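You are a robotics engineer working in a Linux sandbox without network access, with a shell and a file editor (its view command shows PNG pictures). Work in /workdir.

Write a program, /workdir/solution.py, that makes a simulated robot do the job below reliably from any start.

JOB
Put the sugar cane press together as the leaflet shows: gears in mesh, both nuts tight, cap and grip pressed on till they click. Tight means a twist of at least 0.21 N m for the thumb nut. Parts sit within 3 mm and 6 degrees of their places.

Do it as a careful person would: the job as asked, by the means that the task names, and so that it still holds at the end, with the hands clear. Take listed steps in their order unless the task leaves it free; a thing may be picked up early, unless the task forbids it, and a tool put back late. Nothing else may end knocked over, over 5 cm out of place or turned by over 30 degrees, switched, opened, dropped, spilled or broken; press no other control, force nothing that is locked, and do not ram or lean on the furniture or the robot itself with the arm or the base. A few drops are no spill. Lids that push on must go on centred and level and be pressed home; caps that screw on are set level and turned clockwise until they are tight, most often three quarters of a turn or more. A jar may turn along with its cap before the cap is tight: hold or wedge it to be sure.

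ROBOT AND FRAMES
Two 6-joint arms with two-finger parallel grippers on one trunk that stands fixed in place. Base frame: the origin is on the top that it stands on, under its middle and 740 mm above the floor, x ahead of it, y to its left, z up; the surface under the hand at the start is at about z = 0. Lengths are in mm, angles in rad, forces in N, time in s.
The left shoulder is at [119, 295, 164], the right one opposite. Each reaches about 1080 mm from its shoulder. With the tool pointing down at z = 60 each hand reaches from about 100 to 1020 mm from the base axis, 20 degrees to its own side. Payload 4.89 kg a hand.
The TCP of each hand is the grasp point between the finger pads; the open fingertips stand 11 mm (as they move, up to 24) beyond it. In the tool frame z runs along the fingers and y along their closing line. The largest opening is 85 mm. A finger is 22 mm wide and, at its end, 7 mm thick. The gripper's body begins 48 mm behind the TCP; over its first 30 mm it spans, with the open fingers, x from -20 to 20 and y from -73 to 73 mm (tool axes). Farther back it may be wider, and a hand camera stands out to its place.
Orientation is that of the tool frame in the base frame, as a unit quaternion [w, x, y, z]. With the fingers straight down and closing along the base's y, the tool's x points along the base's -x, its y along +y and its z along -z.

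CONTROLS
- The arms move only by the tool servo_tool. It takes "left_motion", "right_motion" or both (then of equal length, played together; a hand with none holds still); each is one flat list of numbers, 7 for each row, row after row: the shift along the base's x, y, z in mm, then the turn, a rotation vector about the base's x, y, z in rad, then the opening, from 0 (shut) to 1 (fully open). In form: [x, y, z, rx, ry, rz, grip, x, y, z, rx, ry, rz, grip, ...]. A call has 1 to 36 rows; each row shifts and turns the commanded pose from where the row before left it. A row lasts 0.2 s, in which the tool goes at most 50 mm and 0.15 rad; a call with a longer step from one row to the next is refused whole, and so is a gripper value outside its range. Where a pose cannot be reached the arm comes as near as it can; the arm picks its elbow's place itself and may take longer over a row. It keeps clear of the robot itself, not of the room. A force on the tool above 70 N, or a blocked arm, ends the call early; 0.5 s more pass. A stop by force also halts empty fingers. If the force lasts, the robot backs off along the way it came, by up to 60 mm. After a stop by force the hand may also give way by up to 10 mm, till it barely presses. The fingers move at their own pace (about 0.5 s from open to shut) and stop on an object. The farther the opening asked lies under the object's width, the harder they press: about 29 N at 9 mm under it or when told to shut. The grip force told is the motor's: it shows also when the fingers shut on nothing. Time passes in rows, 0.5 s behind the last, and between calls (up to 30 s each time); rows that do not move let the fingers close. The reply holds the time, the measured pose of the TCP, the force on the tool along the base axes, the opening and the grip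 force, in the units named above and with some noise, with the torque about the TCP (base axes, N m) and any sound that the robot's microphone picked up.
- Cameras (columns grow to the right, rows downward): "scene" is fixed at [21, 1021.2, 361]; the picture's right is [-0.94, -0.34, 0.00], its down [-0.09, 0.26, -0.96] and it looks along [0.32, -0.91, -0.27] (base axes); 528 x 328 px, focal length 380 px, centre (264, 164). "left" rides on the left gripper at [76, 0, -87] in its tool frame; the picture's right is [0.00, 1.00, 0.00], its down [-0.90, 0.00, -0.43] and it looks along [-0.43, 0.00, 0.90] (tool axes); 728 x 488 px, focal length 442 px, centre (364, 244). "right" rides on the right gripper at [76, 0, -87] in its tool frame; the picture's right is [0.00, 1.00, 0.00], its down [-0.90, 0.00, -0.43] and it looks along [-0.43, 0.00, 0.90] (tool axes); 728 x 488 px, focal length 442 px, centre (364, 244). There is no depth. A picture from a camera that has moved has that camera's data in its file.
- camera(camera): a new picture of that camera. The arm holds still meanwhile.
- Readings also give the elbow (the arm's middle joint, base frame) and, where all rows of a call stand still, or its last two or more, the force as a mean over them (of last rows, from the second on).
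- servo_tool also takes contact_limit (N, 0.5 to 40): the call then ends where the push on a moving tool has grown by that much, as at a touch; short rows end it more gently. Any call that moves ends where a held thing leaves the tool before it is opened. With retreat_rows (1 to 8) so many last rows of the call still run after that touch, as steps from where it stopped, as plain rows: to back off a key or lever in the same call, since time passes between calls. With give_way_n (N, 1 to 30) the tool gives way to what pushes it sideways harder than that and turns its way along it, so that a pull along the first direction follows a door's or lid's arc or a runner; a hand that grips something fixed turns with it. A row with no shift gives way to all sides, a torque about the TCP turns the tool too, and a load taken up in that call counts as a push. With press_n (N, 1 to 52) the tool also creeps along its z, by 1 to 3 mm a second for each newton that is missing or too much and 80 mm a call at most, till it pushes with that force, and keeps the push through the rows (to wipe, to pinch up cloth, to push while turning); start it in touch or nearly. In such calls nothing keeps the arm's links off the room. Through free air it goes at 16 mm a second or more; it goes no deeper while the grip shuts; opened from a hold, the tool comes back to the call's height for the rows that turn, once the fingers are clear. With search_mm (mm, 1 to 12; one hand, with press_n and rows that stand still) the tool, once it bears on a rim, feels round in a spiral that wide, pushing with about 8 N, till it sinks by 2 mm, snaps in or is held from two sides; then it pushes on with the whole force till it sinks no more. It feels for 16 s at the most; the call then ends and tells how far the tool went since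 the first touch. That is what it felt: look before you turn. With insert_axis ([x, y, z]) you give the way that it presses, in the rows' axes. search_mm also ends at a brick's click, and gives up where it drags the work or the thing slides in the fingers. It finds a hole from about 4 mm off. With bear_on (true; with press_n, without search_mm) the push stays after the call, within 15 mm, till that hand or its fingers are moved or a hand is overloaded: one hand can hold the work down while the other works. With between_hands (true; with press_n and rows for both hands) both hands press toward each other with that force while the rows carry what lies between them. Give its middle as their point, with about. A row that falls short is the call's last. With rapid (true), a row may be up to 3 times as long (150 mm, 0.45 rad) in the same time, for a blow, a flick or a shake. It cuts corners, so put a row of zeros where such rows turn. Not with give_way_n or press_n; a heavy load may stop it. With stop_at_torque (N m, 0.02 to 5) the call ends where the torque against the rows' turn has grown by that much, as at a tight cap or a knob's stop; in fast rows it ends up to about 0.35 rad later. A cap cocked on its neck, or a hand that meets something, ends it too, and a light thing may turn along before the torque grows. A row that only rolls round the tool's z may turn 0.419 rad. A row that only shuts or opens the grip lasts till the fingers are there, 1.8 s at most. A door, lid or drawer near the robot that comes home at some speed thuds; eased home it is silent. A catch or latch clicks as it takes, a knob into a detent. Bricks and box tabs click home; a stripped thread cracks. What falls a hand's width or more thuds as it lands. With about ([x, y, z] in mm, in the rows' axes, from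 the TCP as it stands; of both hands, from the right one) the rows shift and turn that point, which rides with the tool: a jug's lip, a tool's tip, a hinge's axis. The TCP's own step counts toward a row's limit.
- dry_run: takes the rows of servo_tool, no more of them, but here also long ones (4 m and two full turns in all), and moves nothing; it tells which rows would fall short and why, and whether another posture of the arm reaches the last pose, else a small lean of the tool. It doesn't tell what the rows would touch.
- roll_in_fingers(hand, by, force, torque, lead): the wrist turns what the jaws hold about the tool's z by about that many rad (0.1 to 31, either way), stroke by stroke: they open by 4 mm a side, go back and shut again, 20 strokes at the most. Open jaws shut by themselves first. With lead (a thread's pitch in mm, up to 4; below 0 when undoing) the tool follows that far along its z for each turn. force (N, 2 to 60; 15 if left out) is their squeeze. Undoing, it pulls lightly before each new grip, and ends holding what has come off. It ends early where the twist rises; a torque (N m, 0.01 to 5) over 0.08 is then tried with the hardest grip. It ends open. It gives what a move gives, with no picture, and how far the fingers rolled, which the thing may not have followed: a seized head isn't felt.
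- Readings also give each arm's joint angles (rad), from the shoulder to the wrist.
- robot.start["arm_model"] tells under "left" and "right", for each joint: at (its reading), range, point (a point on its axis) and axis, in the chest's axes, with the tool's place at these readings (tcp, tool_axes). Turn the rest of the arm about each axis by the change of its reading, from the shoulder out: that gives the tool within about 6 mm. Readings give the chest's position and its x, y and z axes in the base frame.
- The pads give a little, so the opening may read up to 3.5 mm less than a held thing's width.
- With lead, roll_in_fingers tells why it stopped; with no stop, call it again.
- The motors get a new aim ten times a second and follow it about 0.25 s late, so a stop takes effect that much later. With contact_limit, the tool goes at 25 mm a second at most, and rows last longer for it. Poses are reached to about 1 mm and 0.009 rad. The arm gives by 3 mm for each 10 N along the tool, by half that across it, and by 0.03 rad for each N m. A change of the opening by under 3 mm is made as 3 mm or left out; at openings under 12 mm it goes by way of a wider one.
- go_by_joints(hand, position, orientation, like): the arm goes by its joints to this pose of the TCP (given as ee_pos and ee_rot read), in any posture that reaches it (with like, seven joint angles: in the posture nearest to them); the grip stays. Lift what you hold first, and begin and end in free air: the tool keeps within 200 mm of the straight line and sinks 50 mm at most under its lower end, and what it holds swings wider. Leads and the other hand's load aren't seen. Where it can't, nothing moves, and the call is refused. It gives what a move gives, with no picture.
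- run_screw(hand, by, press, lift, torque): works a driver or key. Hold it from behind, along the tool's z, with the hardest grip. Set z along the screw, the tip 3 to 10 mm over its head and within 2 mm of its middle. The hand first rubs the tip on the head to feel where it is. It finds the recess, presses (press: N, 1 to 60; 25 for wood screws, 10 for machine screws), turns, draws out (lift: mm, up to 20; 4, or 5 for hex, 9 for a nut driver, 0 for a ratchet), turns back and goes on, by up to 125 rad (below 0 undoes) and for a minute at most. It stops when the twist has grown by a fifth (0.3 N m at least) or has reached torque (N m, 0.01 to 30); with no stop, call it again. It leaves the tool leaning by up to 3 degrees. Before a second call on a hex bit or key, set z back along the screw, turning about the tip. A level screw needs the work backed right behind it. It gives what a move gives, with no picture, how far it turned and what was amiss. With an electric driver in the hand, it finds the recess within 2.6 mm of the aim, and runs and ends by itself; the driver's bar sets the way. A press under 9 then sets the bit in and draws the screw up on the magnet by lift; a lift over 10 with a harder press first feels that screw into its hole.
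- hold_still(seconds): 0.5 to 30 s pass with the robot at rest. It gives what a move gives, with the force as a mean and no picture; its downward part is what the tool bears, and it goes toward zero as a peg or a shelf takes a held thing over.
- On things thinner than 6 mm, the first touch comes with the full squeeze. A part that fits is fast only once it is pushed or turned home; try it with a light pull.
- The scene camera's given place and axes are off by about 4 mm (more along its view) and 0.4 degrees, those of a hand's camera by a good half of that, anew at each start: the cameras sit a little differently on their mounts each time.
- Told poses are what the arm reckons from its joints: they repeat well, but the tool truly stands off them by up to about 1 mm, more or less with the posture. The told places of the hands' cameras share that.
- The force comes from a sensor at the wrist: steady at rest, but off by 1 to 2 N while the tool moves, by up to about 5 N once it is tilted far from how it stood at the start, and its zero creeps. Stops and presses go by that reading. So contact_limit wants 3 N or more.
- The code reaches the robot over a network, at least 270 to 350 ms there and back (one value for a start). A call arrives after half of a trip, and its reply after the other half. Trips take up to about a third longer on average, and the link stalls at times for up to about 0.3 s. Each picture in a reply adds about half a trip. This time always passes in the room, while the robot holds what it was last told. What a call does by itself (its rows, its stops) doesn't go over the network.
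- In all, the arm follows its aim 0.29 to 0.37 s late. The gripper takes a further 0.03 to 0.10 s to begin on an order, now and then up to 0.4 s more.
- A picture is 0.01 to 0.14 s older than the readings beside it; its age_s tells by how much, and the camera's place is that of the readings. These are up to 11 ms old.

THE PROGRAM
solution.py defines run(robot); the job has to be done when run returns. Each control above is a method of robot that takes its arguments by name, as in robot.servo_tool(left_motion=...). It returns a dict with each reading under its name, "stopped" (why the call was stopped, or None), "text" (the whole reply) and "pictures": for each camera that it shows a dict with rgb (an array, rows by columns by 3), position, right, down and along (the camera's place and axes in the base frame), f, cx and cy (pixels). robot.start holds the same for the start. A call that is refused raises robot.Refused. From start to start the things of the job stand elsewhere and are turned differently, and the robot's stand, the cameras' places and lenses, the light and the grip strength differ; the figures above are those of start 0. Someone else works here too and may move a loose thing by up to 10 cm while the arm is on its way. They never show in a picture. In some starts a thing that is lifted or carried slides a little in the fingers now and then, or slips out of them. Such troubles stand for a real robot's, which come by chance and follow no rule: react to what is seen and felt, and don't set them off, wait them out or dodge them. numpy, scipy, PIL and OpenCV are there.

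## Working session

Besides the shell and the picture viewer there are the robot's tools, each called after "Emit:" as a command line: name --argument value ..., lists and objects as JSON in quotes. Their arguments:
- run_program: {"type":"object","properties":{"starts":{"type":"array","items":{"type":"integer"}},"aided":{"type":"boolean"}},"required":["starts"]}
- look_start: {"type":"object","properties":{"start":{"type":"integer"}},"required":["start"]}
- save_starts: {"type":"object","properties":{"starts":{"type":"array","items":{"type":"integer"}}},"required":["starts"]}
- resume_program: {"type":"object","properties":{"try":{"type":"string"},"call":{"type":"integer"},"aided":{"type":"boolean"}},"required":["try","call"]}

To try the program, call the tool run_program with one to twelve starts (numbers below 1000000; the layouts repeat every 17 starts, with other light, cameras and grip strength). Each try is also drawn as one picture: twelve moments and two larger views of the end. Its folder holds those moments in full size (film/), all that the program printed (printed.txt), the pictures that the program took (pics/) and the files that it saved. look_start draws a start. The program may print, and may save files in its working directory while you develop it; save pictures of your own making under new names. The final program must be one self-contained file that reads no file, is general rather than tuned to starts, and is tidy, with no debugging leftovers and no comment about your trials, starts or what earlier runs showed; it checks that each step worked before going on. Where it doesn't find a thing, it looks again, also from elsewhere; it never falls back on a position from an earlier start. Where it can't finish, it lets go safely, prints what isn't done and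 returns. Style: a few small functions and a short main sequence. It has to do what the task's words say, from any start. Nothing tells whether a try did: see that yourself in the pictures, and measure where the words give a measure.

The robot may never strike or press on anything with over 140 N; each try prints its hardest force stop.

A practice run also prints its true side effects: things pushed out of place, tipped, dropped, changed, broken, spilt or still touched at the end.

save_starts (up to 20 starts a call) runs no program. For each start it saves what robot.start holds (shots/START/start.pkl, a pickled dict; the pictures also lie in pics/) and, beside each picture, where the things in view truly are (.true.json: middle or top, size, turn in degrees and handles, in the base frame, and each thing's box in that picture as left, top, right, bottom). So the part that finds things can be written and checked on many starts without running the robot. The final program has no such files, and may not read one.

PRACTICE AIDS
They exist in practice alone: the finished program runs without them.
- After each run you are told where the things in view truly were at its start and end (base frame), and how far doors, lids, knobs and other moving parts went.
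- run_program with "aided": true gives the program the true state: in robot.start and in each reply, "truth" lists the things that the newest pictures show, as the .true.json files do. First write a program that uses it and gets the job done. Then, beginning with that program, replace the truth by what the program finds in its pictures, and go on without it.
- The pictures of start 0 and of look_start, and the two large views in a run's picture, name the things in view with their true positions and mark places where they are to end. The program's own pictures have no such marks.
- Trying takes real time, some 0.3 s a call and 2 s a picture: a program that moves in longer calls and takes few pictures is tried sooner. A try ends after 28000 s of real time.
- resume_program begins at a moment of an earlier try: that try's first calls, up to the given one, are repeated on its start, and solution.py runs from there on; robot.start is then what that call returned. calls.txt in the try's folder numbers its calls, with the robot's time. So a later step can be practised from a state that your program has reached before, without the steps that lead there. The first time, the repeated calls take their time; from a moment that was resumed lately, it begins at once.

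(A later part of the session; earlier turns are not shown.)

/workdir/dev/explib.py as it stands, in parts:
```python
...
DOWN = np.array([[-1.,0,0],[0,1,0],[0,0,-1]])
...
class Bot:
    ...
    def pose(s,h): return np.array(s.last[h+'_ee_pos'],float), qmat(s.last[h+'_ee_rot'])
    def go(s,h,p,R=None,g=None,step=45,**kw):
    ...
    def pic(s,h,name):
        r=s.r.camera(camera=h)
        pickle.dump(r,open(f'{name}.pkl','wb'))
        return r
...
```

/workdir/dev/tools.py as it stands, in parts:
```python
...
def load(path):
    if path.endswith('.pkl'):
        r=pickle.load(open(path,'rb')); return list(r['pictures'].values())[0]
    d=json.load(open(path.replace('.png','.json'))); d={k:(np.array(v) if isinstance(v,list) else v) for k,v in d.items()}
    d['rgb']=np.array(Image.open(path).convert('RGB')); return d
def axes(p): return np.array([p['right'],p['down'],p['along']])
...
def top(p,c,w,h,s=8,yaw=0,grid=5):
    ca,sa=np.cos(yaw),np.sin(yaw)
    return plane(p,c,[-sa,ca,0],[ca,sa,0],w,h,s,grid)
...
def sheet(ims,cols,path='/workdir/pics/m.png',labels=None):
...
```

Emit:
run_program --starts '[0]'

```text
start 0: the program ran to its end; ended at 178 s after 105 calls; force stops 0; side effects: none; picture: runs/007_start0/film.png
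truly, at the start (base frame, mm): juice pan middle [397.0, -205.0, 8.0], turned -117.0 degrees; side roller middle [638.0, 456.0, 23.0], turned 90.0 degrees; drive roller middle [436.0, 554.0, 67.0], turned -92.0 degrees; side roller middle [523.0, 553.0, 58.0], turned 20.0 degrees; spacer tube middle [404.0, 324.0, 52.0], turned -102.0 degrees; washer middle [427.0, 432.0, 18.0], turned -102.0 degrees; spacer tube middle [392.0, 266.0, 52.0], turned -102.0 degrees; washer middle [417.0, 383.0, 18.0], turned -102.0 degrees; top plate middle [564.0, -138.0, 5.0], turned -86.0 degrees; bronze bushing middle [470.0, 68.0, 7.0], turned 144.0 degrees; gear wheel middle [226.0, 527.0, 7.0], turned 0.0 degrees; bronze bushing middle [305.0, 155.0, 7.0], turned 64.0 degrees; gear wheel middle [181.0, 387.0, 7.0], turned 120.0 degrees; gear wheel middle [242.0, 143.0, 7.0], turned 91.0 degrees; thumb nut middle [276.0, 456.0, 7.0], turned -33.0 degrees; thumb nut middle [562.0, 192.0, 7.0], turned -62.0 degrees
truly, at the end (base frame, mm): juice pan middle [397.0, -205.0, 8.0], turned -117.0 degrees; side roller middle [638.0, 456.0, 23.0], turned 90.0 degrees; drive roller middle [436.0, 554.0, 67.0], turned -92.0 degrees; side roller middle [523.0, 553.0, 58.0], turned 20.0 degrees; spacer tube middle [404.0, 324.0, 52.0], turned -102.0 degrees; washer middle [427.0, 432.0, 18.0], turned -102.0 degrees; spacer tube middle [392.0, 266.0, 52.0], turned -102.0 degrees; washer middle [417.0, 383.0, 18.0], turned -102.0 degrees; top plate middle [564.0, -138.0, 5.0], turned -86.0 degrees; bronze bushing middle [470.0, 68.0, 7.0], turned 144.0 degrees; gear wheel middle [226.0, 527.0, 7.0], turned 0.0 degrees; bronze bushing middle [305.0, 155.0, 7.0], turned 64.0 degrees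; gear wheel middle [181.0, 387.0, 7.0], turned 120.0 degrees; gear wheel middle [242.0, 143.0, 7.0], turned 91.0 degrees; thumb nut middle [276.0, 456.0, 7.0], turned -33.0 degrees; thumb nut middle [562.0, 192.0, 7.0], turned -62.0 degrees
 0. -0.] [0.37, -0.206, 0.0, 2.004, 1.796, 1.571, 0.37] None
y- [380.  152.4 250. ] err [-0.5 -0.5  0. ] [ 0.  0. -0.] [0.37, -0.206, 0.0, 2.004, 1.796, 1.571, 0.37] None
y- [380.  152.2 250. ] err [-0.5 -0.3  0. ] [ 0.  0. -0.] [0.37, -0.206, 0.0, 2.004, 1.796, 1.571, 0.37] None
y- [380. 152. 250.] err [-0.5 -0.1  0. ] [ 0.  0. -0.] [0.37, -0.206, 0.0, 2.004, 1.796, 1.571, 0.37] None
y- [380.  151.8 250. ] err [-0.5  0.1  0. ] [ 0.  0. -0.] [0.37, -0.206, 0.0, 2.004, 1.796, 1.571, 0.37] None
y- [380.  151.6 250. ] err [-0.5  0.3  0. ] [ 0.  0. -0.] [0.37, -0.206, 0.0, 2.004, 1.796, 1.571, 0.37] None
y- [380.  151.4 250. ] err [-0.3 -0.3 -0.2] [ 0.  0. -0.] [0.374, -0.204, 0.0, 2.002, 1.798, 1.571, 0.372] None
y- [380.  151.2 250. ] err [-0.3  0.  -0.2] [ 0.  0. -0.] [0.372, -0.204, 0.0, 2.002, 1.798, 1.571, 0.372] None
y- [380. 151. 250.] err [-0.3  0.1 -0.2] [ 0.  0. -0.] [0.372, -0.204, 0.0, 2.002, 1.798, 1.571, 0.372] None
y- [380.  150.8 250. ] err [-0.3  0.3 -0.2] [ 0.  0. -0.] [0.372, -0.204, 0.0, 2.002, 1.798, 1.571, 0.372] None
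y- [380.  150.6 250. ] err [-0.3  0.5 -0.2] [ 0.  0. -0.] [0.372, -0.204, 0.0, 2.002, 1.798, 1.571, 0.372] None
y- [380.  150.4 250. ] err [ 0.  -0.3 -0.1] [ 0.  0. -0.] [0.375, -0.202, 0.0, 2.0, 1.798, 1.571, 0.374] None
y- [380.  150.2 250. ] err [ 0.  -0.1 -0.1] [ 0.  0. -0.] [0.375, -0.202, 0.0, 2.0, 1.798, 1.571, 0.374] None
y- [380. 150. 250.] err [-0.9 -0.3 -0.3] [ 0.  0. -0.] [0.377, -0.202, 0.0, 2.002, 1.798, 1.571, 0.375] None
down [280. 300.  50.] err [-0.8 -1.  -0.2] [ 0.0001  0.0028 -0.0042] [-0.061, -0.456, 0.0, 2.73, 2.272, 1.571, 1.435] None
TOUCH 1 85.1 [279.7, 299.2, 26.4] [0.7, -0.3, 0.9] None
  still [279.8, 299.2, 26.4] [0.6, -0.2, 0.9]
TOUCH 0.8 68.4 [279.6, 299.0, 27.3] [0.4, 0.2, 0.4] None
  still [279.7, 299.0, 27.4] [0.3, 0.3, 0.5]
TOUCH 0.65 55.1 [279.2, 299.0, 28.8] [0.4, 0.0, 0.5] None
  still [279.2, 299.0, 28.8] [0.5, -0.3, 0.6]
TOUCH 0.5 42.6 [279.3, 299.5, 29.3] [0.3, 0.1, 0.4] None
  still [279.3, 299.5, 29.3] [0.6, -0.1, 0.5]
TOUCH 0.35 29.3 [279.4, 299.4, 30.6] [0.1, 0.2, 0.4] None
  still [279.4, 299.4, 30.6] [0.1, 0.2, 0.4]
TOUCH 0.25 21.3 [279.8, 299.7, 31.4] [0.7, 0.0, 0.3] None
  still [279.9, 299.6, 31.5] [0.8, 0.1, 0.2]
TOUCH 0.12 10.3 [279.6, 299.1, 32.7] [0.4, -0.1, 0.4] None
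  still [279.6, 299.1, 32.7] [0.4, -0.3, 0.5]
TOUCH 0 0.0 [279.3, 299.2, 33.0] [0.4, -0.1, 0.7] None
  still [279.2, 299.1, 33.0] [0.4, 0.1, 0.6]
```

```bash
cd /workdir; cut -c1-700 runs/007_start0/printed.txt | head -4;  cut -c1-130 runs/007_start0/printed.txt | sed -n 5,61p | sed 's/None//; s/  */ /g'
```

```text
{'stopped': None, 'text': "left hand would fall short: row 2 (row 2: the arm would meet the robot's body; short by 121.0 mm and 0.0 rad; no clear posture reaches the last pose from here; it does with the tool turned by [0.192, 0.192, 0.0] rad about the base axes)", 'left hand would fall short': "row 2 (row 2: the arm would meet the robot's body; short by 121.0 mm and 0.0 rad; no clear posture reaches the last pose from here; it does with the tool turned by [0.192, 0.192, 0.0] rad about the base axes)", 'pictures': {}}
{'stopped': None, 'text': "left hand would fall short: row 2 (row 2: the arm would meet the robot's body; short by 124.0 mm and 0.0 rad; another posture of the arm reaches the last pose)", 'left hand would fall short': "row 2 (row 2: the arm would meet the robot's body; short by 124.0 mm and 0.0 rad; another posture of the arm reaches the last pose)", 'pictures': {}}
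{'stopped': None, 'text': 'left hand would fall short: row 1, 2 (row 1: joint 6 at its end (1 is at the shoulder); short by 66.0 mm and 0.838 rad; another posture of the arm reaches the last pose)', 'left hand would fall short': 'row 1, 2 (row 1: joint 6 at its end (1 is at the shoulder); short by 66.0 mm and 0.838 rad; another posture of the arm reaches the last pose)', 'pictures': {}}
{'stopped': None, 'text': 'every row is in reach', 'every row is in reach': '', 'pictures': {}}
yaw+ [380. 150. 250.] err [-0.6 0.1 -0.9] [ 0. 0. -0.002] [0.375, -0.202, 0.0, 2.002, 1.799, 1.571, 0.375] 
yaw+ [380. 150. 250.] err [-0.6 0.1 -0.9] [ 0. 0. -0.004] [0.377, -0.202, 0.0, 2.002, 1.799, 1.571, 0.375] 
yaw+ [380. 150. 250.] err [-0.6 0.1 -0.9] [0. 0. 0.002] [0.377, -0.202, 0.0, 2.002, 1.799, 1.571, 0.384] 
yaw+ [380. 150. 250.] err [-0.6 0.1 -0.9] [ 0. 0. -0.] [0.377, -0.202, 0.0, 2.002, 1.799, 1.571, 0.384] 
yaw+ [380. 150. 250.] err [-0.6 0.1 -0.9] [ 0. 0. -0.002] [0.377, -0.202, 0.0, 2.002, 1.799, 1.571, 0.384] 
yaw+ [380. 150. 250.] err [-0.6 0.1 -0.9] [ 0. 0. -0.004] [0.377, -0.202, 0.0, 2.002, 1.799, 1.571, 0.384] 
yaw+ [380. 150. 250.] err [-0.6 0.1 -0.9] [ 0. 0. -0.006] [0.375, -0.202, 0.0, 2.002, 1.799, 1.571, 0.384] 
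yaw+ [380. 150. 250.] err [-0.6 0.1 -0.9] [0. 0. 0.002] [0.377, -0.202, 0.0, 2.002, 1.799, 1.571, 0.393] 
yaw+ [380. 150. 250.] err [-0.6 0.1 -0.9] [ 0. 0. -0.] [0.377, -0.202, 0.0, 2.002, 1.799, 1.571, 0.393] 
yaw+ [380. 150. 250.] err [-0.6 0.1 -0.9] [ 0. 0. -0.002] [0.375, -0.202, 0.0, 2.002, 1.799, 1.571, 0.393] 
yaw+ [380. 150. 250.] err [-0.6 0.1 -0.9] [ 0. 0. -0.004] [0.375, -0.202, 0.0, 2.002, 1.799, 1.571, 0.393] 
yaw+ [380. 150. 250.] err [-0.6 0.1 -1. ] [ 0. 0. -0.] [0.377, -0.202, 0.0, 2.002, 1.799, 1.571, 0.401] 
yaw+ [380. 150. 250.] err [-0.6 0.1 -1. ] [ 0. 0. -0.] [0.377, -0.202, 0.0, 2.002, 1.799, 1.571, 0.401] 
yaw+ [380. 150. 250.] err [-0.6 0.1 -1. ] [ 0. 0. -0.002] [0.377, -0.202, 0.0, 2.002, 1.799, 1.571, 0.401] 
yaw- [380. 150. 250.] err [-0.6 0.1 -1. ] [ 0. 0. -0.] [0.377, -0.202, 0.0, 2.002, 1.799, 1.571, 0.401] 
yaw- [380. 150. 250.] err [-0.6 0.1 -1. ] [0. 0. 0.002] [0.377, -0.202, 0.0, 2.002, 1.799, 1.571, 0.401] 
yaw- [380. 150. 250.] err [-0.6 0.1 -1. ] [0. 0. 0.004] [0.375, -0.202, 0.0, 2.002, 1.799, 1.571, 0.401] 
yaw- [380. 150. 250.] err [-0.9 0. 0. ] [ 0. 0. -0.002] [0.375, -0.202, 0.0, 2.0, 1.798, 1.571, 0.393] 
yaw- [380. 150. 250.] err [-0.8 0. 0. ] [ 0. 0. -0.] [0.377, -0.202, 0.0, 2.0, 1.798, 1.571, 0.393] 
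yaw- [380. 150. 250.] err [-0.8 0. 0. ] [0. 0. 0.002] [0.377, -0.202, 0.0, 2.0, 1.798, 1.571, 0.393] 
yaw- [380. 150. 250.] err [-0.8 0. 0. ] [0. 0. 0.004] [0.375, -0.202, 0.0, 2.0, 1.798, 1.571, 0.393] 
yaw- [380. 150. 250.] err [-0.8 0. 0. ] [ 0. 0. -0.004] [0.375, -0.202, 0.0, 2.0, 1.798, 1.571, 0.384] 
yaw- [380. 150. 250.] err [-0.8 0. 0. ] [ 0. 0. -0.002] [0.377, -0.202, 0.0, 2.0, 1.798, 1.571, 0.384] 
yaw- [380. 150. 250.] err [-0.8 0. 0. ] [ 0. 0. -0.] [0.377, -0.202, 0.0, 2.0, 1.798, 1.571, 0.384] 
yaw- [380. 150. 250.] err [-0.9 0. 0. ] [0. 0. 0.002] [0.377, -0.202, 0.0, 2.0, 1.798, 1.571, 0.384] 
yaw- [380. 150. 250.] err [-0.8 0. 0. ] [0. 0. 0.004] [0.377, -0.202, 0.0, 2.0, 1.798, 1.571, 0.384] 
yaw- [380. 150. 250.] err [-0.8 0. -0.1] [ 0. 0. -0.004] [0.377, -0.202, 0.0, 2.0, 1.798, 1.571, 0.375] 
yaw- [380. 150. 250.] err [-0.9 0. -0.1] [ 0. 0. -0.] [0.377, -0.202, 0.0, 2.0, 1.798, 1.571, 0.375] 
y+ [380. 150.2 250. ] err [-0.9 -0.2 -0.1] [ 0. 0. -0.] [0.377, -0.202, 0.0, 2.0, 1.798, 1.571, 0.375] 
y+ [380. 150.4 250. ] err [-0.9 -0.4 -0.1] [ 0. 0. -0.] [0.377, -0.202, 0.0, 2.0, 1.798, 1.571, 0.375] 
y+ [380. 150.6 250. ] err [-0.9 -0.6 -0.1] [ 0. 0. -0.] [0.377, -0.202, 0.0, 2.0, 1.798, 1.571, 0.375] 
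y+ [380. 150.8 250. ] err [0.1 0.2 0. ] [ 0. 0. -0.] [0.372, -0.204, 0.0, 2.002, 1.798, 1.571, 0.372] 
y+ [380. 151. 250.] err [ 0. -0.1 0. ] [ 0. 0. -0.] [0.372, -0.204, 0.0, 2.002, 1.798, 1.571, 0.372] 
y+ [380. 151.2 250. ] err [ 0. -0.3 0. ] [ 0. 0. -0.] [0.372, -0.204, 0.0, 2.002, 1.798, 1.571, 0.372] 
y+ [380. 151.4 250. ] err [ 0. -0.5 0. ] [ 0. 0. -0.] [0.372, -0.204, 0.0, 2.002, 1.798, 1.571, 0.372] 
y+ [380. 151.6 250. ] err [ 0. -0.7 0. ] [ 0. 0. -0.] [0.372, -0.204, 0.0, 2.002, 1.798, 1.571, 0.372] 
y+ [380. 151.8 250. ] err [-0.5 0.1 -0.1] [ 0. 0. -0.] [0.37, -0.206, 0.0, 2.004, 1.798, 1.571, 0.37] 
y+ [380. 152. 250.] err [-0.5 -0.1 -0.1] [ 0. 0. -0.] [0.37, -0.206, 0.0, 2.004, 1.796, 1.571, 0.37] 
y+ [380. 152.2 250. ] err [-0.5 -0.3 0. ] [ 0. 0. -0.] [0.37, -0.206, 0.0, 2.004, 1.796, 1.571, 0.37] 
y+ [380. 152.4 250. ] err [-0.5 -0.5 0. ] [ 0. 0. -0.] [0.37, -0.206, 0.0, 2.004, 1.796, 1.571, 0.37] 
y+ [380. 152.6 250. ] err [-0.5 -0.7 0. ] [ 0. 0. -0.] [0.37, -0.206, 0.0, 2.004, 1.796, 1.571, 0.37] 
y+ [380. 152.8 250. ] err [-0.5 -0.9 0. ] [ 0. 0. -0.] [0.37, -0.206, 0.0, 2.004, 1.796, 1.571, 0.37] 
y- [380. 152.6 250. ] err [-0.5 -0.7 0. ] [ 0. 0. -0.] [0.37, -0.206, 0.0, 2.004, 1.796, 1.571, 0.37] 
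y- [380. 152.4 250. ] err [-0.5 -0.5 0. ] [ 0. 0. -0.] [0.37, -0.206, 0.0, 2.004, 1.796, 1.571, 0.37] 
y- [380. 152.2 250. ] err [-0.5 -0.3 0. ] [ 0. 0. -0.] [0.37, -0.206, 0.0, 2.004, 1.796, 1.571, 0.37] 
y- [380. 152. 250.] err [-0.5 -0.1 0. ] [ 0. 0. -0.] [0.37, -0.206, 0.0, 2.004, 1.796, 1.571, 0.37] 
y- [380. 151.8 250. ] err [-0.5 0.1 0. ] [ 0. 0. -0.] [0.37, -0.206, 0.0, 2.004, 1.796, 1.571, 0.37] 
y- [380. 151.6 250. ] err [-0.5 0.3 0. ] [ 0. 0. -0.] [0.37, -0.206, 0.0, 2.004, 1.796, 1.571, 0.37] 
y- [380. 151.4 250. ] err [-0.3 -0.3 -0.2] [ 0. 0. -0.] [0.374, -0.204, 0.0, 2.002, 1.798, 1.571, 0.372] 
y- [380. 151.2 250. ] err [-0.3 0. -0.2] [ 0. 0. -0.] [0.372, -0.204, 0.0, 2.002, 1.798, 1.571, 0.372] 
y- [380. 151. 250.] err [-0.3 0.1 -0.2] [ 0. 0. -0.] [0.372, -0.204, 0.0, 2.002, 1.798, 1.571, 0.372] 
y- [380. 150.8 250. ] err [-0.3 0.3 -0.2] [ 0. 0. -0.] [0.372, -0.204, 0.0, 2.002, 1.798, 1.571, 0.372] 
y- [380. 150.6 250. ] err [-0.3 0.5 -0.2] [ 0. 0. -0.] [0.372, -0.204, 0.0, 2.002, 1.798, 1.571, 0.372] 
y- [380. 150.4 250. ] err [ 0. -0.3 -0.1] [ 0. 0. -0.] [0.375, -0.202, 0.0, 2.0, 1.798, 1.571, 0.374] 
y- [380. 150.2 250. ] err [ 0. -0.1 -0.1] [ 0. 0. -0.] [0.375, -0.202, 0.0, 2.0, 1.798, 1.571, 0.374] 
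y- [380. 150. 250.] err [-0.9 -0.3 -0.3] [ 0. 0. -0.] [0.377, -0.202, 0.0, 2.002, 1.798, 1.571, 0.375] 
down [280. 300. 50.] err [-0.8 -1. -0.2] [ 0.0001 0.0028 -0.0042] [-0.061, -0.456, 0.0, 2.73, 2.272, 1.571, 1.435] 
```

```bash
cd /workdir
cat dev/explib.py > solution.py; cat >> solution.py <<'EOF'
def run(robot):
    import sys; sys.stdout=open('log.txt','w')
    b=Bot(robot); h='left'
    b.go('right',[450,-500,350],DOWN)
    b.go(h,[620,290,250],DOWN)
    b.go(h,[620,290,40],DOWN)
    for g in (1,.8,.65,.5,.35,.25,.12,0):
        robot.servo_tool(left_motion=[0,0,0,0,0,0,g]*4); b.grip[h]=g
        b.go(h,[620,290,32])
        r=robot.servo_tool(left_motion=[0,0,-1,0,0,0,g]*30,contact_limit=4)
        print('TOUCH',g,r[h+'_opening'],r[h+'_ee_pos'],r[h+'_ft_force'],r['stopped'])
        if g==1: print(r['text'])
        r=robot.hold_still(seconds=0.5);print('  still',r[h+'_ee_pos'],r[h+'_ft_force']); b.last=r
        b.go(h,[620,290,40])
    b.go(h,[620,290,100])
    for g in (1,.65,.35,.12,0):
        robot.servo_tool(left_motion=[0,0,0,0,0,0,g]*4); b.grip[h]=g
        b.pic(h,f'fing{g}')
    b.go(h,[450,200,250],DOWN)
    p0=b.pose(h)[0]
    for x in range(100,341,40):
        line=''
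        for y in range(-120,701,60):
            d=np.array([x,y,250])-p0
            r=robot.dry_run(left_motion=[float(v) for v in d]+[0,0,0,1,0,0,-235,0,0,0,1])
            line+='.' if 'every' in r['text'] else 'X'
        print(x,line)
    sys.stdout.flush()
EOF
```

```text
(no output)
```

Emit:
run_program --starts '[0]'

```text
start 0: the program ran to its end; ended at 118 s after 153 calls; force stops 0; side effects: none; picture: runs/008_start0/film.png
truly, at the start (base frame, mm): juice pan middle [397.0, -205.0, 8.0], turned -117.0 degrees; side roller middle [638.0, 456.0, 23.0], turned 90.0 degrees; drive roller middle [436.0, 554.0, 67.0], turned -92.0 degrees; side roller middle [523.0, 553.0, 58.0], turned 20.0 degrees; spacer tube middle [404.0, 324.0, 52.0], turned -102.0 degrees; washer middle [427.0, 432.0, 18.0], turned -102.0 degrees; spacer tube middle [392.0, 266.0, 52.0], turned -102.0 degrees; washer middle [417.0, 383.0, 18.0], turned -102.0 degrees; top plate middle [564.0, -138.0, 5.0], turned -86.0 degrees; bronze bushing middle [470.0, 68.0, 7.0], turned 144.0 degrees; gear wheel middle [226.0, 527.0, 7.0], turned 0.0 degrees; bronze bushing middle [305.0, 155.0, 7.0], turned 64.0 degrees; gear wheel middle [181.0, 387.0, 7.0], turned 120.0 degrees; gear wheel middle [242.0, 143.0, 7.0], turned 91.0 degrees; thumb nut middle [276.0, 456.0, 7.0], turned -33.0 degrees; thumb nut middle [562.0, 192.0, 7.0], turned -62.0 degrees
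truly, at the end (base frame, mm): juice pan middle [397.0, -205.0, 8.0], turned -117.0 degrees; side roller middle [638.0, 456.0, 23.0], turned 90.0 degrees; drive roller middle [436.0, 554.0, 67.0], turned -92.0 degrees; side roller middle [523.0, 553.0, 58.0], turned 20.0 degrees; spacer tube middle [404.0, 324.0, 52.0], turned -102.0 degrees; washer middle [427.0, 432.0, 18.0], turned -102.0 degrees; spacer tube middle [392.0, 266.0, 52.0], turned -102.0 degrees; washer middle [417.0, 383.0, 18.0], turned -102.0 degrees; top plate middle [564.0, -138.0, 5.0], turned -86.0 degrees; bronze bushing middle [470.0, 68.0, 7.0], turned 144.0 degrees; gear wheel middle [226.0, 527.0, 7.0], turned 0.0 degrees; bronze bushing middle [305.0, 155.0, 7.0], turned 64.0 degrees; gear wheel middle [181.0, 387.0, 7.0], turned 120.0 degrees; gear wheel middle [242.0, 143.0, 7.0], turned 91.0 degrees; thumb nut middle [276.0, 456.0, 7.0], turned -33.0 degrees; thumb nut middle [562.0, 192.0, 7.0], turned -62.0 degrees
```

```bash
cd /workdir; grep -v "^go\|^right\|^chest" runs/008_start0/log.txt | cut -c1-330; tail -3 runs/008_start0/calls.txt
```

```text
TOUCH 1 85.1 [620.6, 289.9, 31.0] [-0.5, 0.0, 0.5] stopped in row 4 (left hand): the force on the tool changed by as much as was asked; the commanded pose now lies on the row's line, as far along as the tool got
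time_s: 11.4
left_ee_pos: [620.6, 289.9, 31.0]
left_ee_rot: [0.002, 0.001, 1.0, -0.004]
left_ft_force: [-0.5, 0.0, 0.5]
left_moment: [0.01, -0.02, -0.01]
left_opening: 85.1
left_grip_force: 0.0
left_joint angles: [-0.01, 0.438, 0.0, 1.915, 2.356, 1.564, -0.012]
left_elbow: [239.9, 415.0, 549.0]
left joints allow a turn about the tool's z of: [2.967, -2.967]
stopped in row 4 (left hand): the force on the tool changed by as much as was asked; the commanded pose now lies on the row's line, as far along as the tool got
  still [620.6, 289.9, 31.1] [-0.2, -0.2, 0.4]
TOUCH 0.8 68.4 [619.6, 289.6, 30.7] [0.5, -0.3, 0.2] stopped in row 5 (left hand): the force on the tool changed by as much as was asked; the commanded pose now lies on the row's line, as far along as the tool got
  still [619.7, 289.6, 30.9] [0.3, -0.4, 0.1]
TOUCH 0.65 55.1 [619.6, 290.0, 31.4] [-0.1, 0.4, 0.4] stopped in row 4 (left hand): the force on the tool changed by as much as was asked; the commanded pose now lies on the row's line, as far along as the tool got
  still [619.7, 290.0, 31.5] [0.3, 0.4, 0.5]
TOUCH 0.5 42.6 [620.0, 289.7, 22.4] [0.0, -0.3, 0.9] stopped in row 12 (left hand): the force on the tool changed by as much as was asked; the commanded pose now lies on the row's line, as far along as the tool got
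  still [620.0, 289.8, 22.4] [0.1, -0.3, 0.8]
TOUCH 0.35 29.3 [620.1, 290.7, 23.9] [0.5, -0.3, 0.8] stopped in row 11 (left hand): the force on the tool changed by as much as was asked; the commanded pose now lies on the row's line, as far along as the tool got
  still [620.1, 290.7, 23.9] [0.6, -0.1, 0.7]
TOUCH 0.25 21.3 [619.7, 289.5, 24.0] [0.1, -0.3, 1.2] stopped in row 12 (left hand): the force on the tool changed by as much as was asked; the commanded pose now lies on the row's line, as far along as the tool got
  still [619.7, 289.6, 24.1] [0.2, -0.3, 0.8]
TOUCH 0.12 10.3 [620.1, 289.7, 24.4] [0.8, -0.1, 1.4] stopped in row 11 (left hand): the force on the tool changed by as much as was asked; the commanded pose now lies on the row's line, as far along as the tool got
  still [620.0, 289.7, 24.4] [0.5, -0.1, 1.0]
TOUCH 0 0.0 [620.7, 290.5, 24.0] [0.9, 0.2, 1.1] stopped in row 11 (left hand): the force on the tool changed by as much as was asked; the commanded pose now lies on the row's line, as far along as the tool got
  still [620.7, 290.5, 24.0] [0.8, 0.2, 0.9]
100 X.X..XXXXXXXXX
140 .....XXXXXXXXX
180 ......XXXXXXX.
220 ......XXXXXXX.
260 .......XXXXX..
300 ........XXX...
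340 ..............
151 117.3 s dry_run
152 117.6 s dry_run
153 117.9 s dry_run
```

```bash
cd /workdir
cat > dev/survey_prog.py <<'EOF'
import numpy as np, pickle, sys
from scipy.spatial.transform import Rotation
UP=np.array([0,0,1.]); SIDE={'left':1,'right':-1}
DOWN=np.diag([-1.,1,-1])
def unit(v): return v/np.linalg.norm(v)
def rot(v): return Rotation.from_rotvec(v).as_matrix()
def pose(p,R):
    T=np.eye(4); T[:3,:3]=R; T[:3,3]=p; return T
def lateral(hand,p,z):
    w=p-242*z-[60,420*SIDE[hand],0]
    a=np.arctan2(w[1],w[0])+SIDE[hand]*np.arcsin(min(1,134/np.hypot(w[0],w[1])))
    return np.array([-np.sin(a),np.cos(a),0])
def roll_axes(hand,p,z):
    n=lateral(hand,p,z); u=unit(np.cross(z,n)); return np.cross(u,z),u
def roll_of(hand,T):
    n,u=roll_axes(hand,T[:3,3],T[:3,2]); return np.arctan2(T[:3,1]@u,T[:3,1]@n)
def between(hand,A,B,s):
    p=A[:3,3]+s*(B[:3,3]-A[:3,3]); z=unit(A[:3,2]+s*(B[:3,2]-A[:3,2]))
    r=(1-s)*roll_of(hand,A)+s*roll_of(hand,B); n,u=roll_axes(hand,p,z)
    y=np.cos(r)*n+np.sin(r)*u
    return pose(p,np.c_[np.cross(y,z),y,z])
class Bot:
    def __init__(s,robot): s.r=robot; s.last=robot.start; s.g={'left':1.,'right':1.}
    def at(s,h):
        q=s.last[h+'_ee_rot']; return pose(s.last[h+'_ee_pos'],Rotation.from_quat(q,scalar_first=True).as_matrix())
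    def go(s,h,B):
        A=s.at(h); n=1
        while True:
            P=[between(h,A,B,k/n) for k in range(n+1)]
            rows=np.array([np.r_[b[:3,3]-a[:3,3],Rotation.from_matrix(b[:3,:3]@a[:3,:3].T).as_rotvec(),s.g[h]] for a,b in zip(P,P[1:])])
            if np.linalg.norm(rows[:,:3],axis=1).max()<48 and np.linalg.norm(rows[:,3:6],axis=1).max()<.145: break
            n+=1
        rows=np.r_[rows,[[0,0,0,0,0,0,s.g[h]]]]
        for k in range(0,len(rows),36): s.last=s.r.servo_tool(**{h+'_motion':rows[k:k+36].ravel().tolist()})
        print(h,np.round(B[:3,3]),np.round(s.at(h)[:3,3]-B[:3,3],1),s.last['stopped'],s.last[h+'_joint angles'],round(roll_of(h,s.at(h)),3))
def run(robot):
    sys.stdout=open('log.txt','w')
    b=Bot(robot); cam=np.array([76,0,-87.]); R=rot([0,.3,0])@DOWN
    out=[]
    park={h:pose([480,420*SIDE[h]-30*SIDE[h],400],DOWN) for h in SIDE}
    for h in SIDE:
        A=b.at(h); A[2,3]=400; b.go(h,A)
    for h in ('right','left') if b.at('right')[1,3]<-420+420-b.at('left')[1,3] else ('left','right'): b.go(h,park[h])
    for h in SIDE:
        for x,y in ((400,330),(250,290),(250,60),(400,60),(560,100),(560,380)):
            b.go(h,pose(np.array([x,y*SIDE[h],500])-R@cam,R))
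            r=robot.camera(camera=h); out.append(dict(hand=h,tool=b.at(h),pic=r['pictures'][h],truth=r.get('truth')))
        b.go(h,park[h])
    pickle.dump(out,open('survey.pkl','wb')); sys.stdout.flush()
EOF
cp dev/survey_prog.py solution.py
```

```text
(no output)
```

Emit:
run_program --starts '[0,1,2]' --aided true

```text
start 0: the program ran to its end; ended at 41 s after 30 calls; force stops 0; side effects: none; picture: runs/009_start0/film.png
truly, at the start (base frame, mm): juice pan middle [397.0, -205.0, 8.0], turned -117.0 degrees; side roller middle [638.0, 456.0, 23.0], turned 90.0 degrees; drive roller middle [436.0, 554.0, 67.0], turned -92.0 degrees; side roller middle [523.0, 553.0, 58.0], turned 20.0 degrees; spacer tube middle [404.0, 324.0, 52.0], turned -102.0 degrees; washer middle [427.0, 432.0, 18.0], turned -102.0 degrees; spacer tube middle [392.0, 266.0, 52.0], turned -102.0 degrees; washer middle [417.0, 383.0, 18.0], turned -102.0 degrees; top plate middle [564.0, -138.0, 5.0], turned -86.0 degrees; bronze bushing middle [470.0, 68.0, 7.0], turned 144.0 degrees; gear wheel middle [226.0, 527.0, 7.0], turned 0.0 degrees; bronze bushing middle [305.0, 155.0, 7.0], turned 64.0 degrees; gear wheel middle [181.0, 387.0, 7.0], turned 120.0 degrees; gear wheel middle [242.0, 143.0, 7.0], turned 91.0 degrees; thumb nut middle [276.0, 456.0, 7.0], turned -33.0 degrees; thumb nut middle [562.0, 192.0, 7.0], turned -62.0 degrees
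truly, at the end (base frame, mm): juice pan middle [397.0, -205.0, 8.0], turned -117.0 degrees; side roller middle [638.0, 456.0, 23.0], turned 90.0 degrees; drive roller middle [436.0, 554.0, 67.0], turned -92.0 degrees; side roller middle [523.0, 553.0, 58.0], turned 20.0 degrees; spacer tube middle [404.0, 324.0, 52.0], turned -102.0 degrees; washer middle [427.0, 432.0, 18.0], turned -102.0 degrees; spacer tube middle [392.0, 266.0, 52.0], turned -102.0 degrees; washer middle [417.0, 383.0, 18.0], turned -102.0 degrees; top plate middle [564.0, -138.0, 5.0], turned -86.0 degrees; bronze bushing middle [470.0, 68.0, 7.0], turned 144.0 degrees; gear wheel middle [226.0, 527.0, 7.0], turned 0.0 degrees; bronze bushing middle [305.0, 155.0, 7.0], turned 64.0 degrees; gear wheel middle [181.0, 387.0, 7.0], turned 120.0 degrees; gear wheel middle [242.0, 143.0, 7.0], turned 91.0 degrees; thumb nut middle [276.0, 456.0, 7.0], turned -33.0 degrees; thumb nut middle [562.0, 192.0, 7.0], turned -62.0 degrees

start 1: the program ran to its end; ended at 43 s after 30 calls; force stops 0; side effects: none; picture: runs/009_start1/film.png
truly, at the start (base frame, mm): juice pan middle [372.0, -337.0, 8.0], turned 2.0 degrees; side roller middle [407.0, 462.0, 58.0], turned 68.0 degrees; drive roller middle [541.0, -191.0, 67.0], turned 145.0 degrees; side roller middle [578.0, 261.0, 58.0], turned 145.0 degrees; spacer tube middle [413.0, 269.0, 52.0], turned -87.0 degrees; spacer tube middle [416.0, 209.0, 52.0], turned -87.0 degrees; top plate middle [550.0, -395.0, 5.0], turned -82.0 degrees; bronze bushing middle [455.0, -253.0, 7.0], turned 133.0 degrees; bronze bushing middle [363.0, -252.0, 7.0], turned -85.0 degrees; bronze bushing middle [155.0, -338.0,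 7.0], turned -147.0 degrees; gear wheel middle [510.0, -77.0, 7.0], turned -97.0 degrees; press crank middle [201.0, -196.0, 20.0], turned 30.0 degrees; thumb nut middle [472.0, 76.0, 7.0], turned 131.0 degrees; thumb nut middle [456.0, -169.0, 7.0], turned 174.0 degrees; crank grip middle [359.0, -481.0, 13.0], turned 177.0 degrees; shaft cap middle [464.0, 28.0, 8.0], turned -166.0 degrees
truly, at the end (base frame, mm): juice pan middle [372.0, -337.0, 8.0], turned 2.0 degrees; side roller middle [407.0, 462.0, 58.0], turned 68.0 degrees; drive roller middle [541.0, -191.0, 67.0], turned 145.0 degrees; side roller middle [578.0, 261.0, 58.0], turned 145.0 degrees; spacer tube middle [413.0, 269.0, 52.0], turned -87.0 degrees; washer middle [407.0, 379.0, 18.0], turned -87.0 degrees; spacer tube middle [416.0, 209.0, 52.0], turned -87.0 degrees; washer middle [410.0, 329.0, 18.0], turned -87.0 degrees; top plate middle [550.0, -395.0, 5.0], turned -82.0 degrees; bronze bushing middle [455.0, -253.0, 7.0], turned 133.0 degrees; bronze bushing middle [363.0, -252.0, 7.0], turned -85.0 degrees; bronze bushing middle [155.0, -338.0, 7.0], turned -147.0 degrees; gear wheel middle [510.0, -77.0, 7.0], turned -97.0 degrees; press crank middle [201.0, -196.0, 20.0], turned 30.0 degrees; thumb nut middle [472.0, 76.0, 7.0], turned 131.0 degrees; thumb nut middle [456.0, -169.0, 7.0], turned 174.0 degrees

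start 2: the program ran to its end; ended at 43 s after 30 calls; force stops 0; side effects: none; picture: runs/009_start2/film.png
truly, at the start (base frame, mm): juice pan middle [430.0, -351.0, 8.0], turned -113.0 degrees; side roller middle [680.0, 388.0, 58.0], turned -153.0 degrees; drive roller middle [142.0, 143.0, 67.0], turned 122.0 degrees; side roller middle [177.0, 63.0, 58.0], turned -94.0 degrees; spacer tube middle [341.0, 335.0, 52.0], turned -84.0 degrees; washer middle [330.0, 445.0, 18.0], turned -84.0 degrees; spacer tube middle [348.0, 276.0, 52.0], turned -84.0 degrees; washer middle [335.0, 395.0, 18.0], turned -84.0 degrees; top plate middle [567.0, -297.0, 5.0], turned -90.0 degrees; bronze bushing middle [285.0, -114.0, 7.0], turned 62.0 degrees; gear wheel middle [234.0, 208.0, 7.0], turned -100.0 degrees; bronze bushing middle [291.0, 8.0, 7.0], turned 1.0 degrees; gear wheel middle [559.0, 77.0, 7.0], turned -175.0 degrees; bronze bushing middle [485.0, 43.0, 7.0], turned 172.0 degrees; gear wheel middle [496.0, -51.0, 7.0], turned -41.0 degrees; press crank middle [102.0, -151.0, 20.0], turned -60.0 degrees
truly, at the end (base frame, mm): juice pan middle [430.0, -351.0, 8.0], turned -113.0 degrees; side roller middle [680.0, 388.0, 58.0], turned -153.0 degrees; drive roller middle [142.0, 143.0, 67.0], turned 122.0 degrees; side roller middle [177.0, 63.0, 58.0], turned -94.0 degrees; spacer tube middle [341.0, 335.0, 52.0], turned -84.0 degrees; washer middle [330.0, 445.0, 18.0], turned -84.0 degrees; spacer tube middle [348.0, 276.0, 52.0], turned -84.0 degrees; washer middle [335.0, 395.0, 18.0], turned -84.0 degrees; top plate middle [567.0, -297.0, 5.0], turned -90.0 degrees; bronze bushing middle [285.0, -114.0, 7.0],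 turned 62.0 degrees; gear wheel middle [234.0, 208.0, 7.0], turned -100.0 degrees; bronze bushing middle [291.0, 8.0, 7.0], turned 1.0 degrees; gear wheel middle [559.0, 77.0, 7.0], turned -175.0 degrees; bronze bushing middle [485.0, 43.0, 7.0], turned 172.0 degrees; gear wheel middle [496.0, -51.0, 7.0], turned -41.0 degrees; press crank middle [102.0, -151.0, 20.0], turned -60.0 degrees
```

```bash
cd /workdir; ls -d runs/*; cat runs/*_start1/log.txt | head -12; cd dev; python3 -c "
from tools import *
S=pickle.load(open(sorted(glob.glob('../runs/*_start1/survey.pkl'))[-1],'rb'))
sheet([cv2.resize(s['pic']['rgb'],None,fx=.6,fy=.6,interpolation=cv2.INTER_AREA) for s in S],4)
print([len(s['truth']) for s in S])
"
```

```text
runs/002_start1
runs/003_start0
runs/004_start0
runs/005_start0
runs/006_start0
runs/007_start0
runs/008_start0
runs/009_start0
runs/009_start1
runs/009_start2
left [547. 123. 400.] [-0.2  0.4 -0.3] None [0.309, 0.155, 0.0, 1.267, 1.424, 1.569, 0.309] -0.309
right [ 531. -341.  400.] [-0.4 -0.1 -0.5] None [-0.12, -0.072, 0.0, 1.504, 1.433, 1.569, -0.119] -0.118
right [ 480. -390.  400.] [0.6 0.4 0.4] None [-0.253, -0.208, 0.0, 1.618, 1.41, 1.567, -0.251] -0.252
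left [480. 390. 400.] [-0.2 -0.1  0.2] None [-0.251, -0.208, 0.0, 1.62, 1.412, 1.573, -0.255] 0.255
left [447. 330. 394.] [ 0.1 -0.2  0.4] None [-0.099, -0.082, 0.0, 1.478, 1.1, 1.597, -0.087] 0.086
left [297. 290. 394.] [ 0.3  0.4 -0.3] None [-0.01, -0.401, 0.0, 1.714, 1.009, 1.578, -0.01] 0.01
left [297.  60. 394.] [-0.3 -0.2 -0. ] None [0.574, -0.072, 0.0, 1.482, 1.159, 1.407, 0.552] -0.552
left [447.  60. 394.] [ 0.2  0.  -0.1] None [0.435, 0.202, 0.0, 1.183, 1.114, 1.449, 0.415] -0.415
left [607. 100. 394.] [ 0.  -0.3  0.1] None [0.284, 0.529, 0.0, 0.723, 0.967, 1.487, 0.279] -0.277
left [607. 380. 394.] [-0.3  0.5 -0. ] None [-0.152, 0.304, 0.0, 1.049, 1.054, 1.621, -0.154] 0.154
left [480. 390. 400.] [ 0.  -0.6  0.2] None [-0.251, -0.208, 0.0, 1.618, 1.41, 1.571, -0.244] 0.246
right [ 447. -330.  394.] [-0.4 -0.2  0.5] None [-0.096, -0.08, 0.0, 1.478, 1.098, 1.602, -0.093] -0.092
[16, 16, 16, 16, 16, 16, 16, 16, 16, 16, 16, 16]
```

View /workdir/pics/m.png

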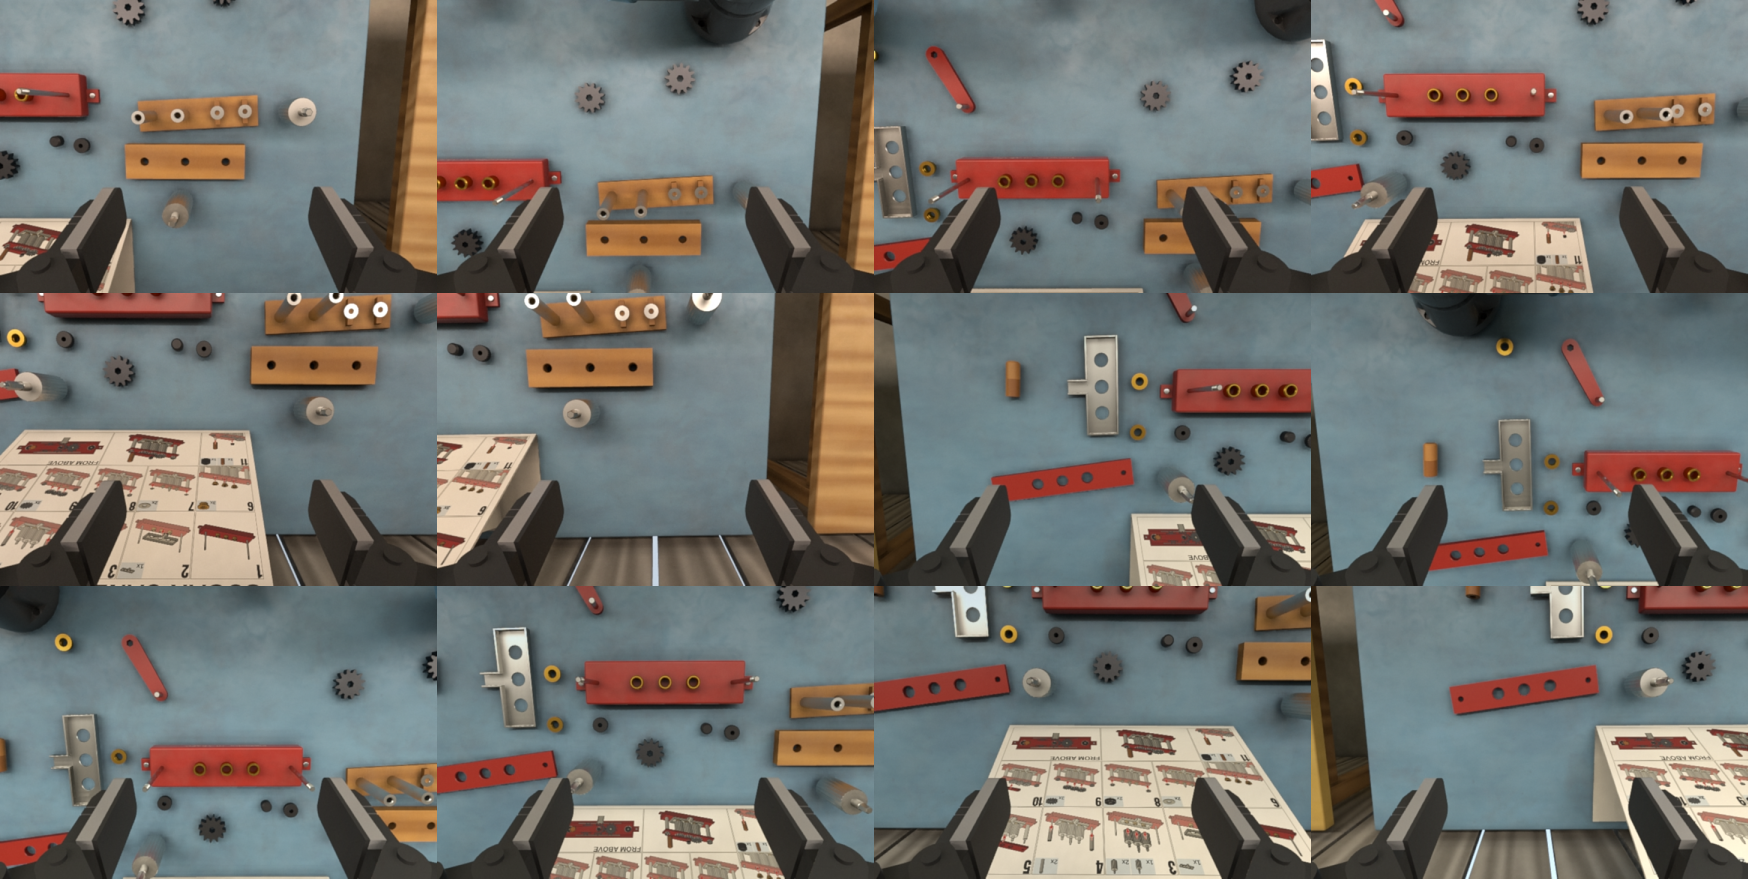

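```bash
cd /workdir
cd dev; python3 -c "
from tools import *
np.set_printoptions(precision=4,suppress=True,linewidth=150)
for s in (0,1,2):
  S=pickle.load(open(f'../runs/009_start{s}/survey.pkl','rb'))
  for h in ('left','right'):
    M=[]
    for v in S:
        if v['hand']!=h: continue
        C=np.eye(4); C[:3,:3]=axes(v['pic']).T; C[:3,3]=v['pic']['position']
        M.append(np.linalg.inv(v['tool'])@C)
    M=np.array(M); print(s,h,M[:,:3,3].mean(0),M[:,:3,3].std(0),M[:,:3,2].mean(0),M[:,:3,0].mean(0))
L=lambda n:load(f'../runs/005_start0/{n}.pkl')
ims=[top(L('pan_t'),[397,-205,14],190,100,5,yaw=np.radians(-27),grid=5),top(L('plate_t'),[564,-138,10],290,100,3.3,yaw=np.radians(4),grid=10),top(L('crank_t'),[199,-195,10],150,80,6,yaw=np.radians(25)),top(L('boss_t'),[380,50,30],310,100,3.1,grid=10)]
sheet(ims,2)
"
```

```text
0 left [ 75.7437  -0.2959 -86.8031] [0.2341 0.2071 0.1009] [-0.4292  0.0003  0.9032] [-0.0013  1.     -0.001 ]
0 right [ 75.3422   0.2324 -86.5445] [0.163  0.1202 0.2186] [-0.4295  0.0012  0.9031] [-0.0007  1.     -0.0017]
1 left [ 75.1728   0.001  -86.8633] [0.2841 0.3792 0.0817] [-0.4316  0.0012  0.9021] [ 0.0001  1.     -0.0013]
1 right [ 75.9191   0.239  -86.229 ] [0.2288 0.2451 0.1157] [-0.4313  0.0023  0.9022] [ 0.0003  1.     -0.0025]
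2 left [ 75.5964   0.5126 -86.7791] [0.2711 0.1283 0.0688] [-0.4286  0.0002  0.9035] [-0.0015  1.     -0.0009]
2 right [ 75.6738  -0.4628 -86.2329] [0.1453 0.2132 0.2059] [-0.4291  0.0009  0.9032] [-0.0021  1.     -0.002 ]
```

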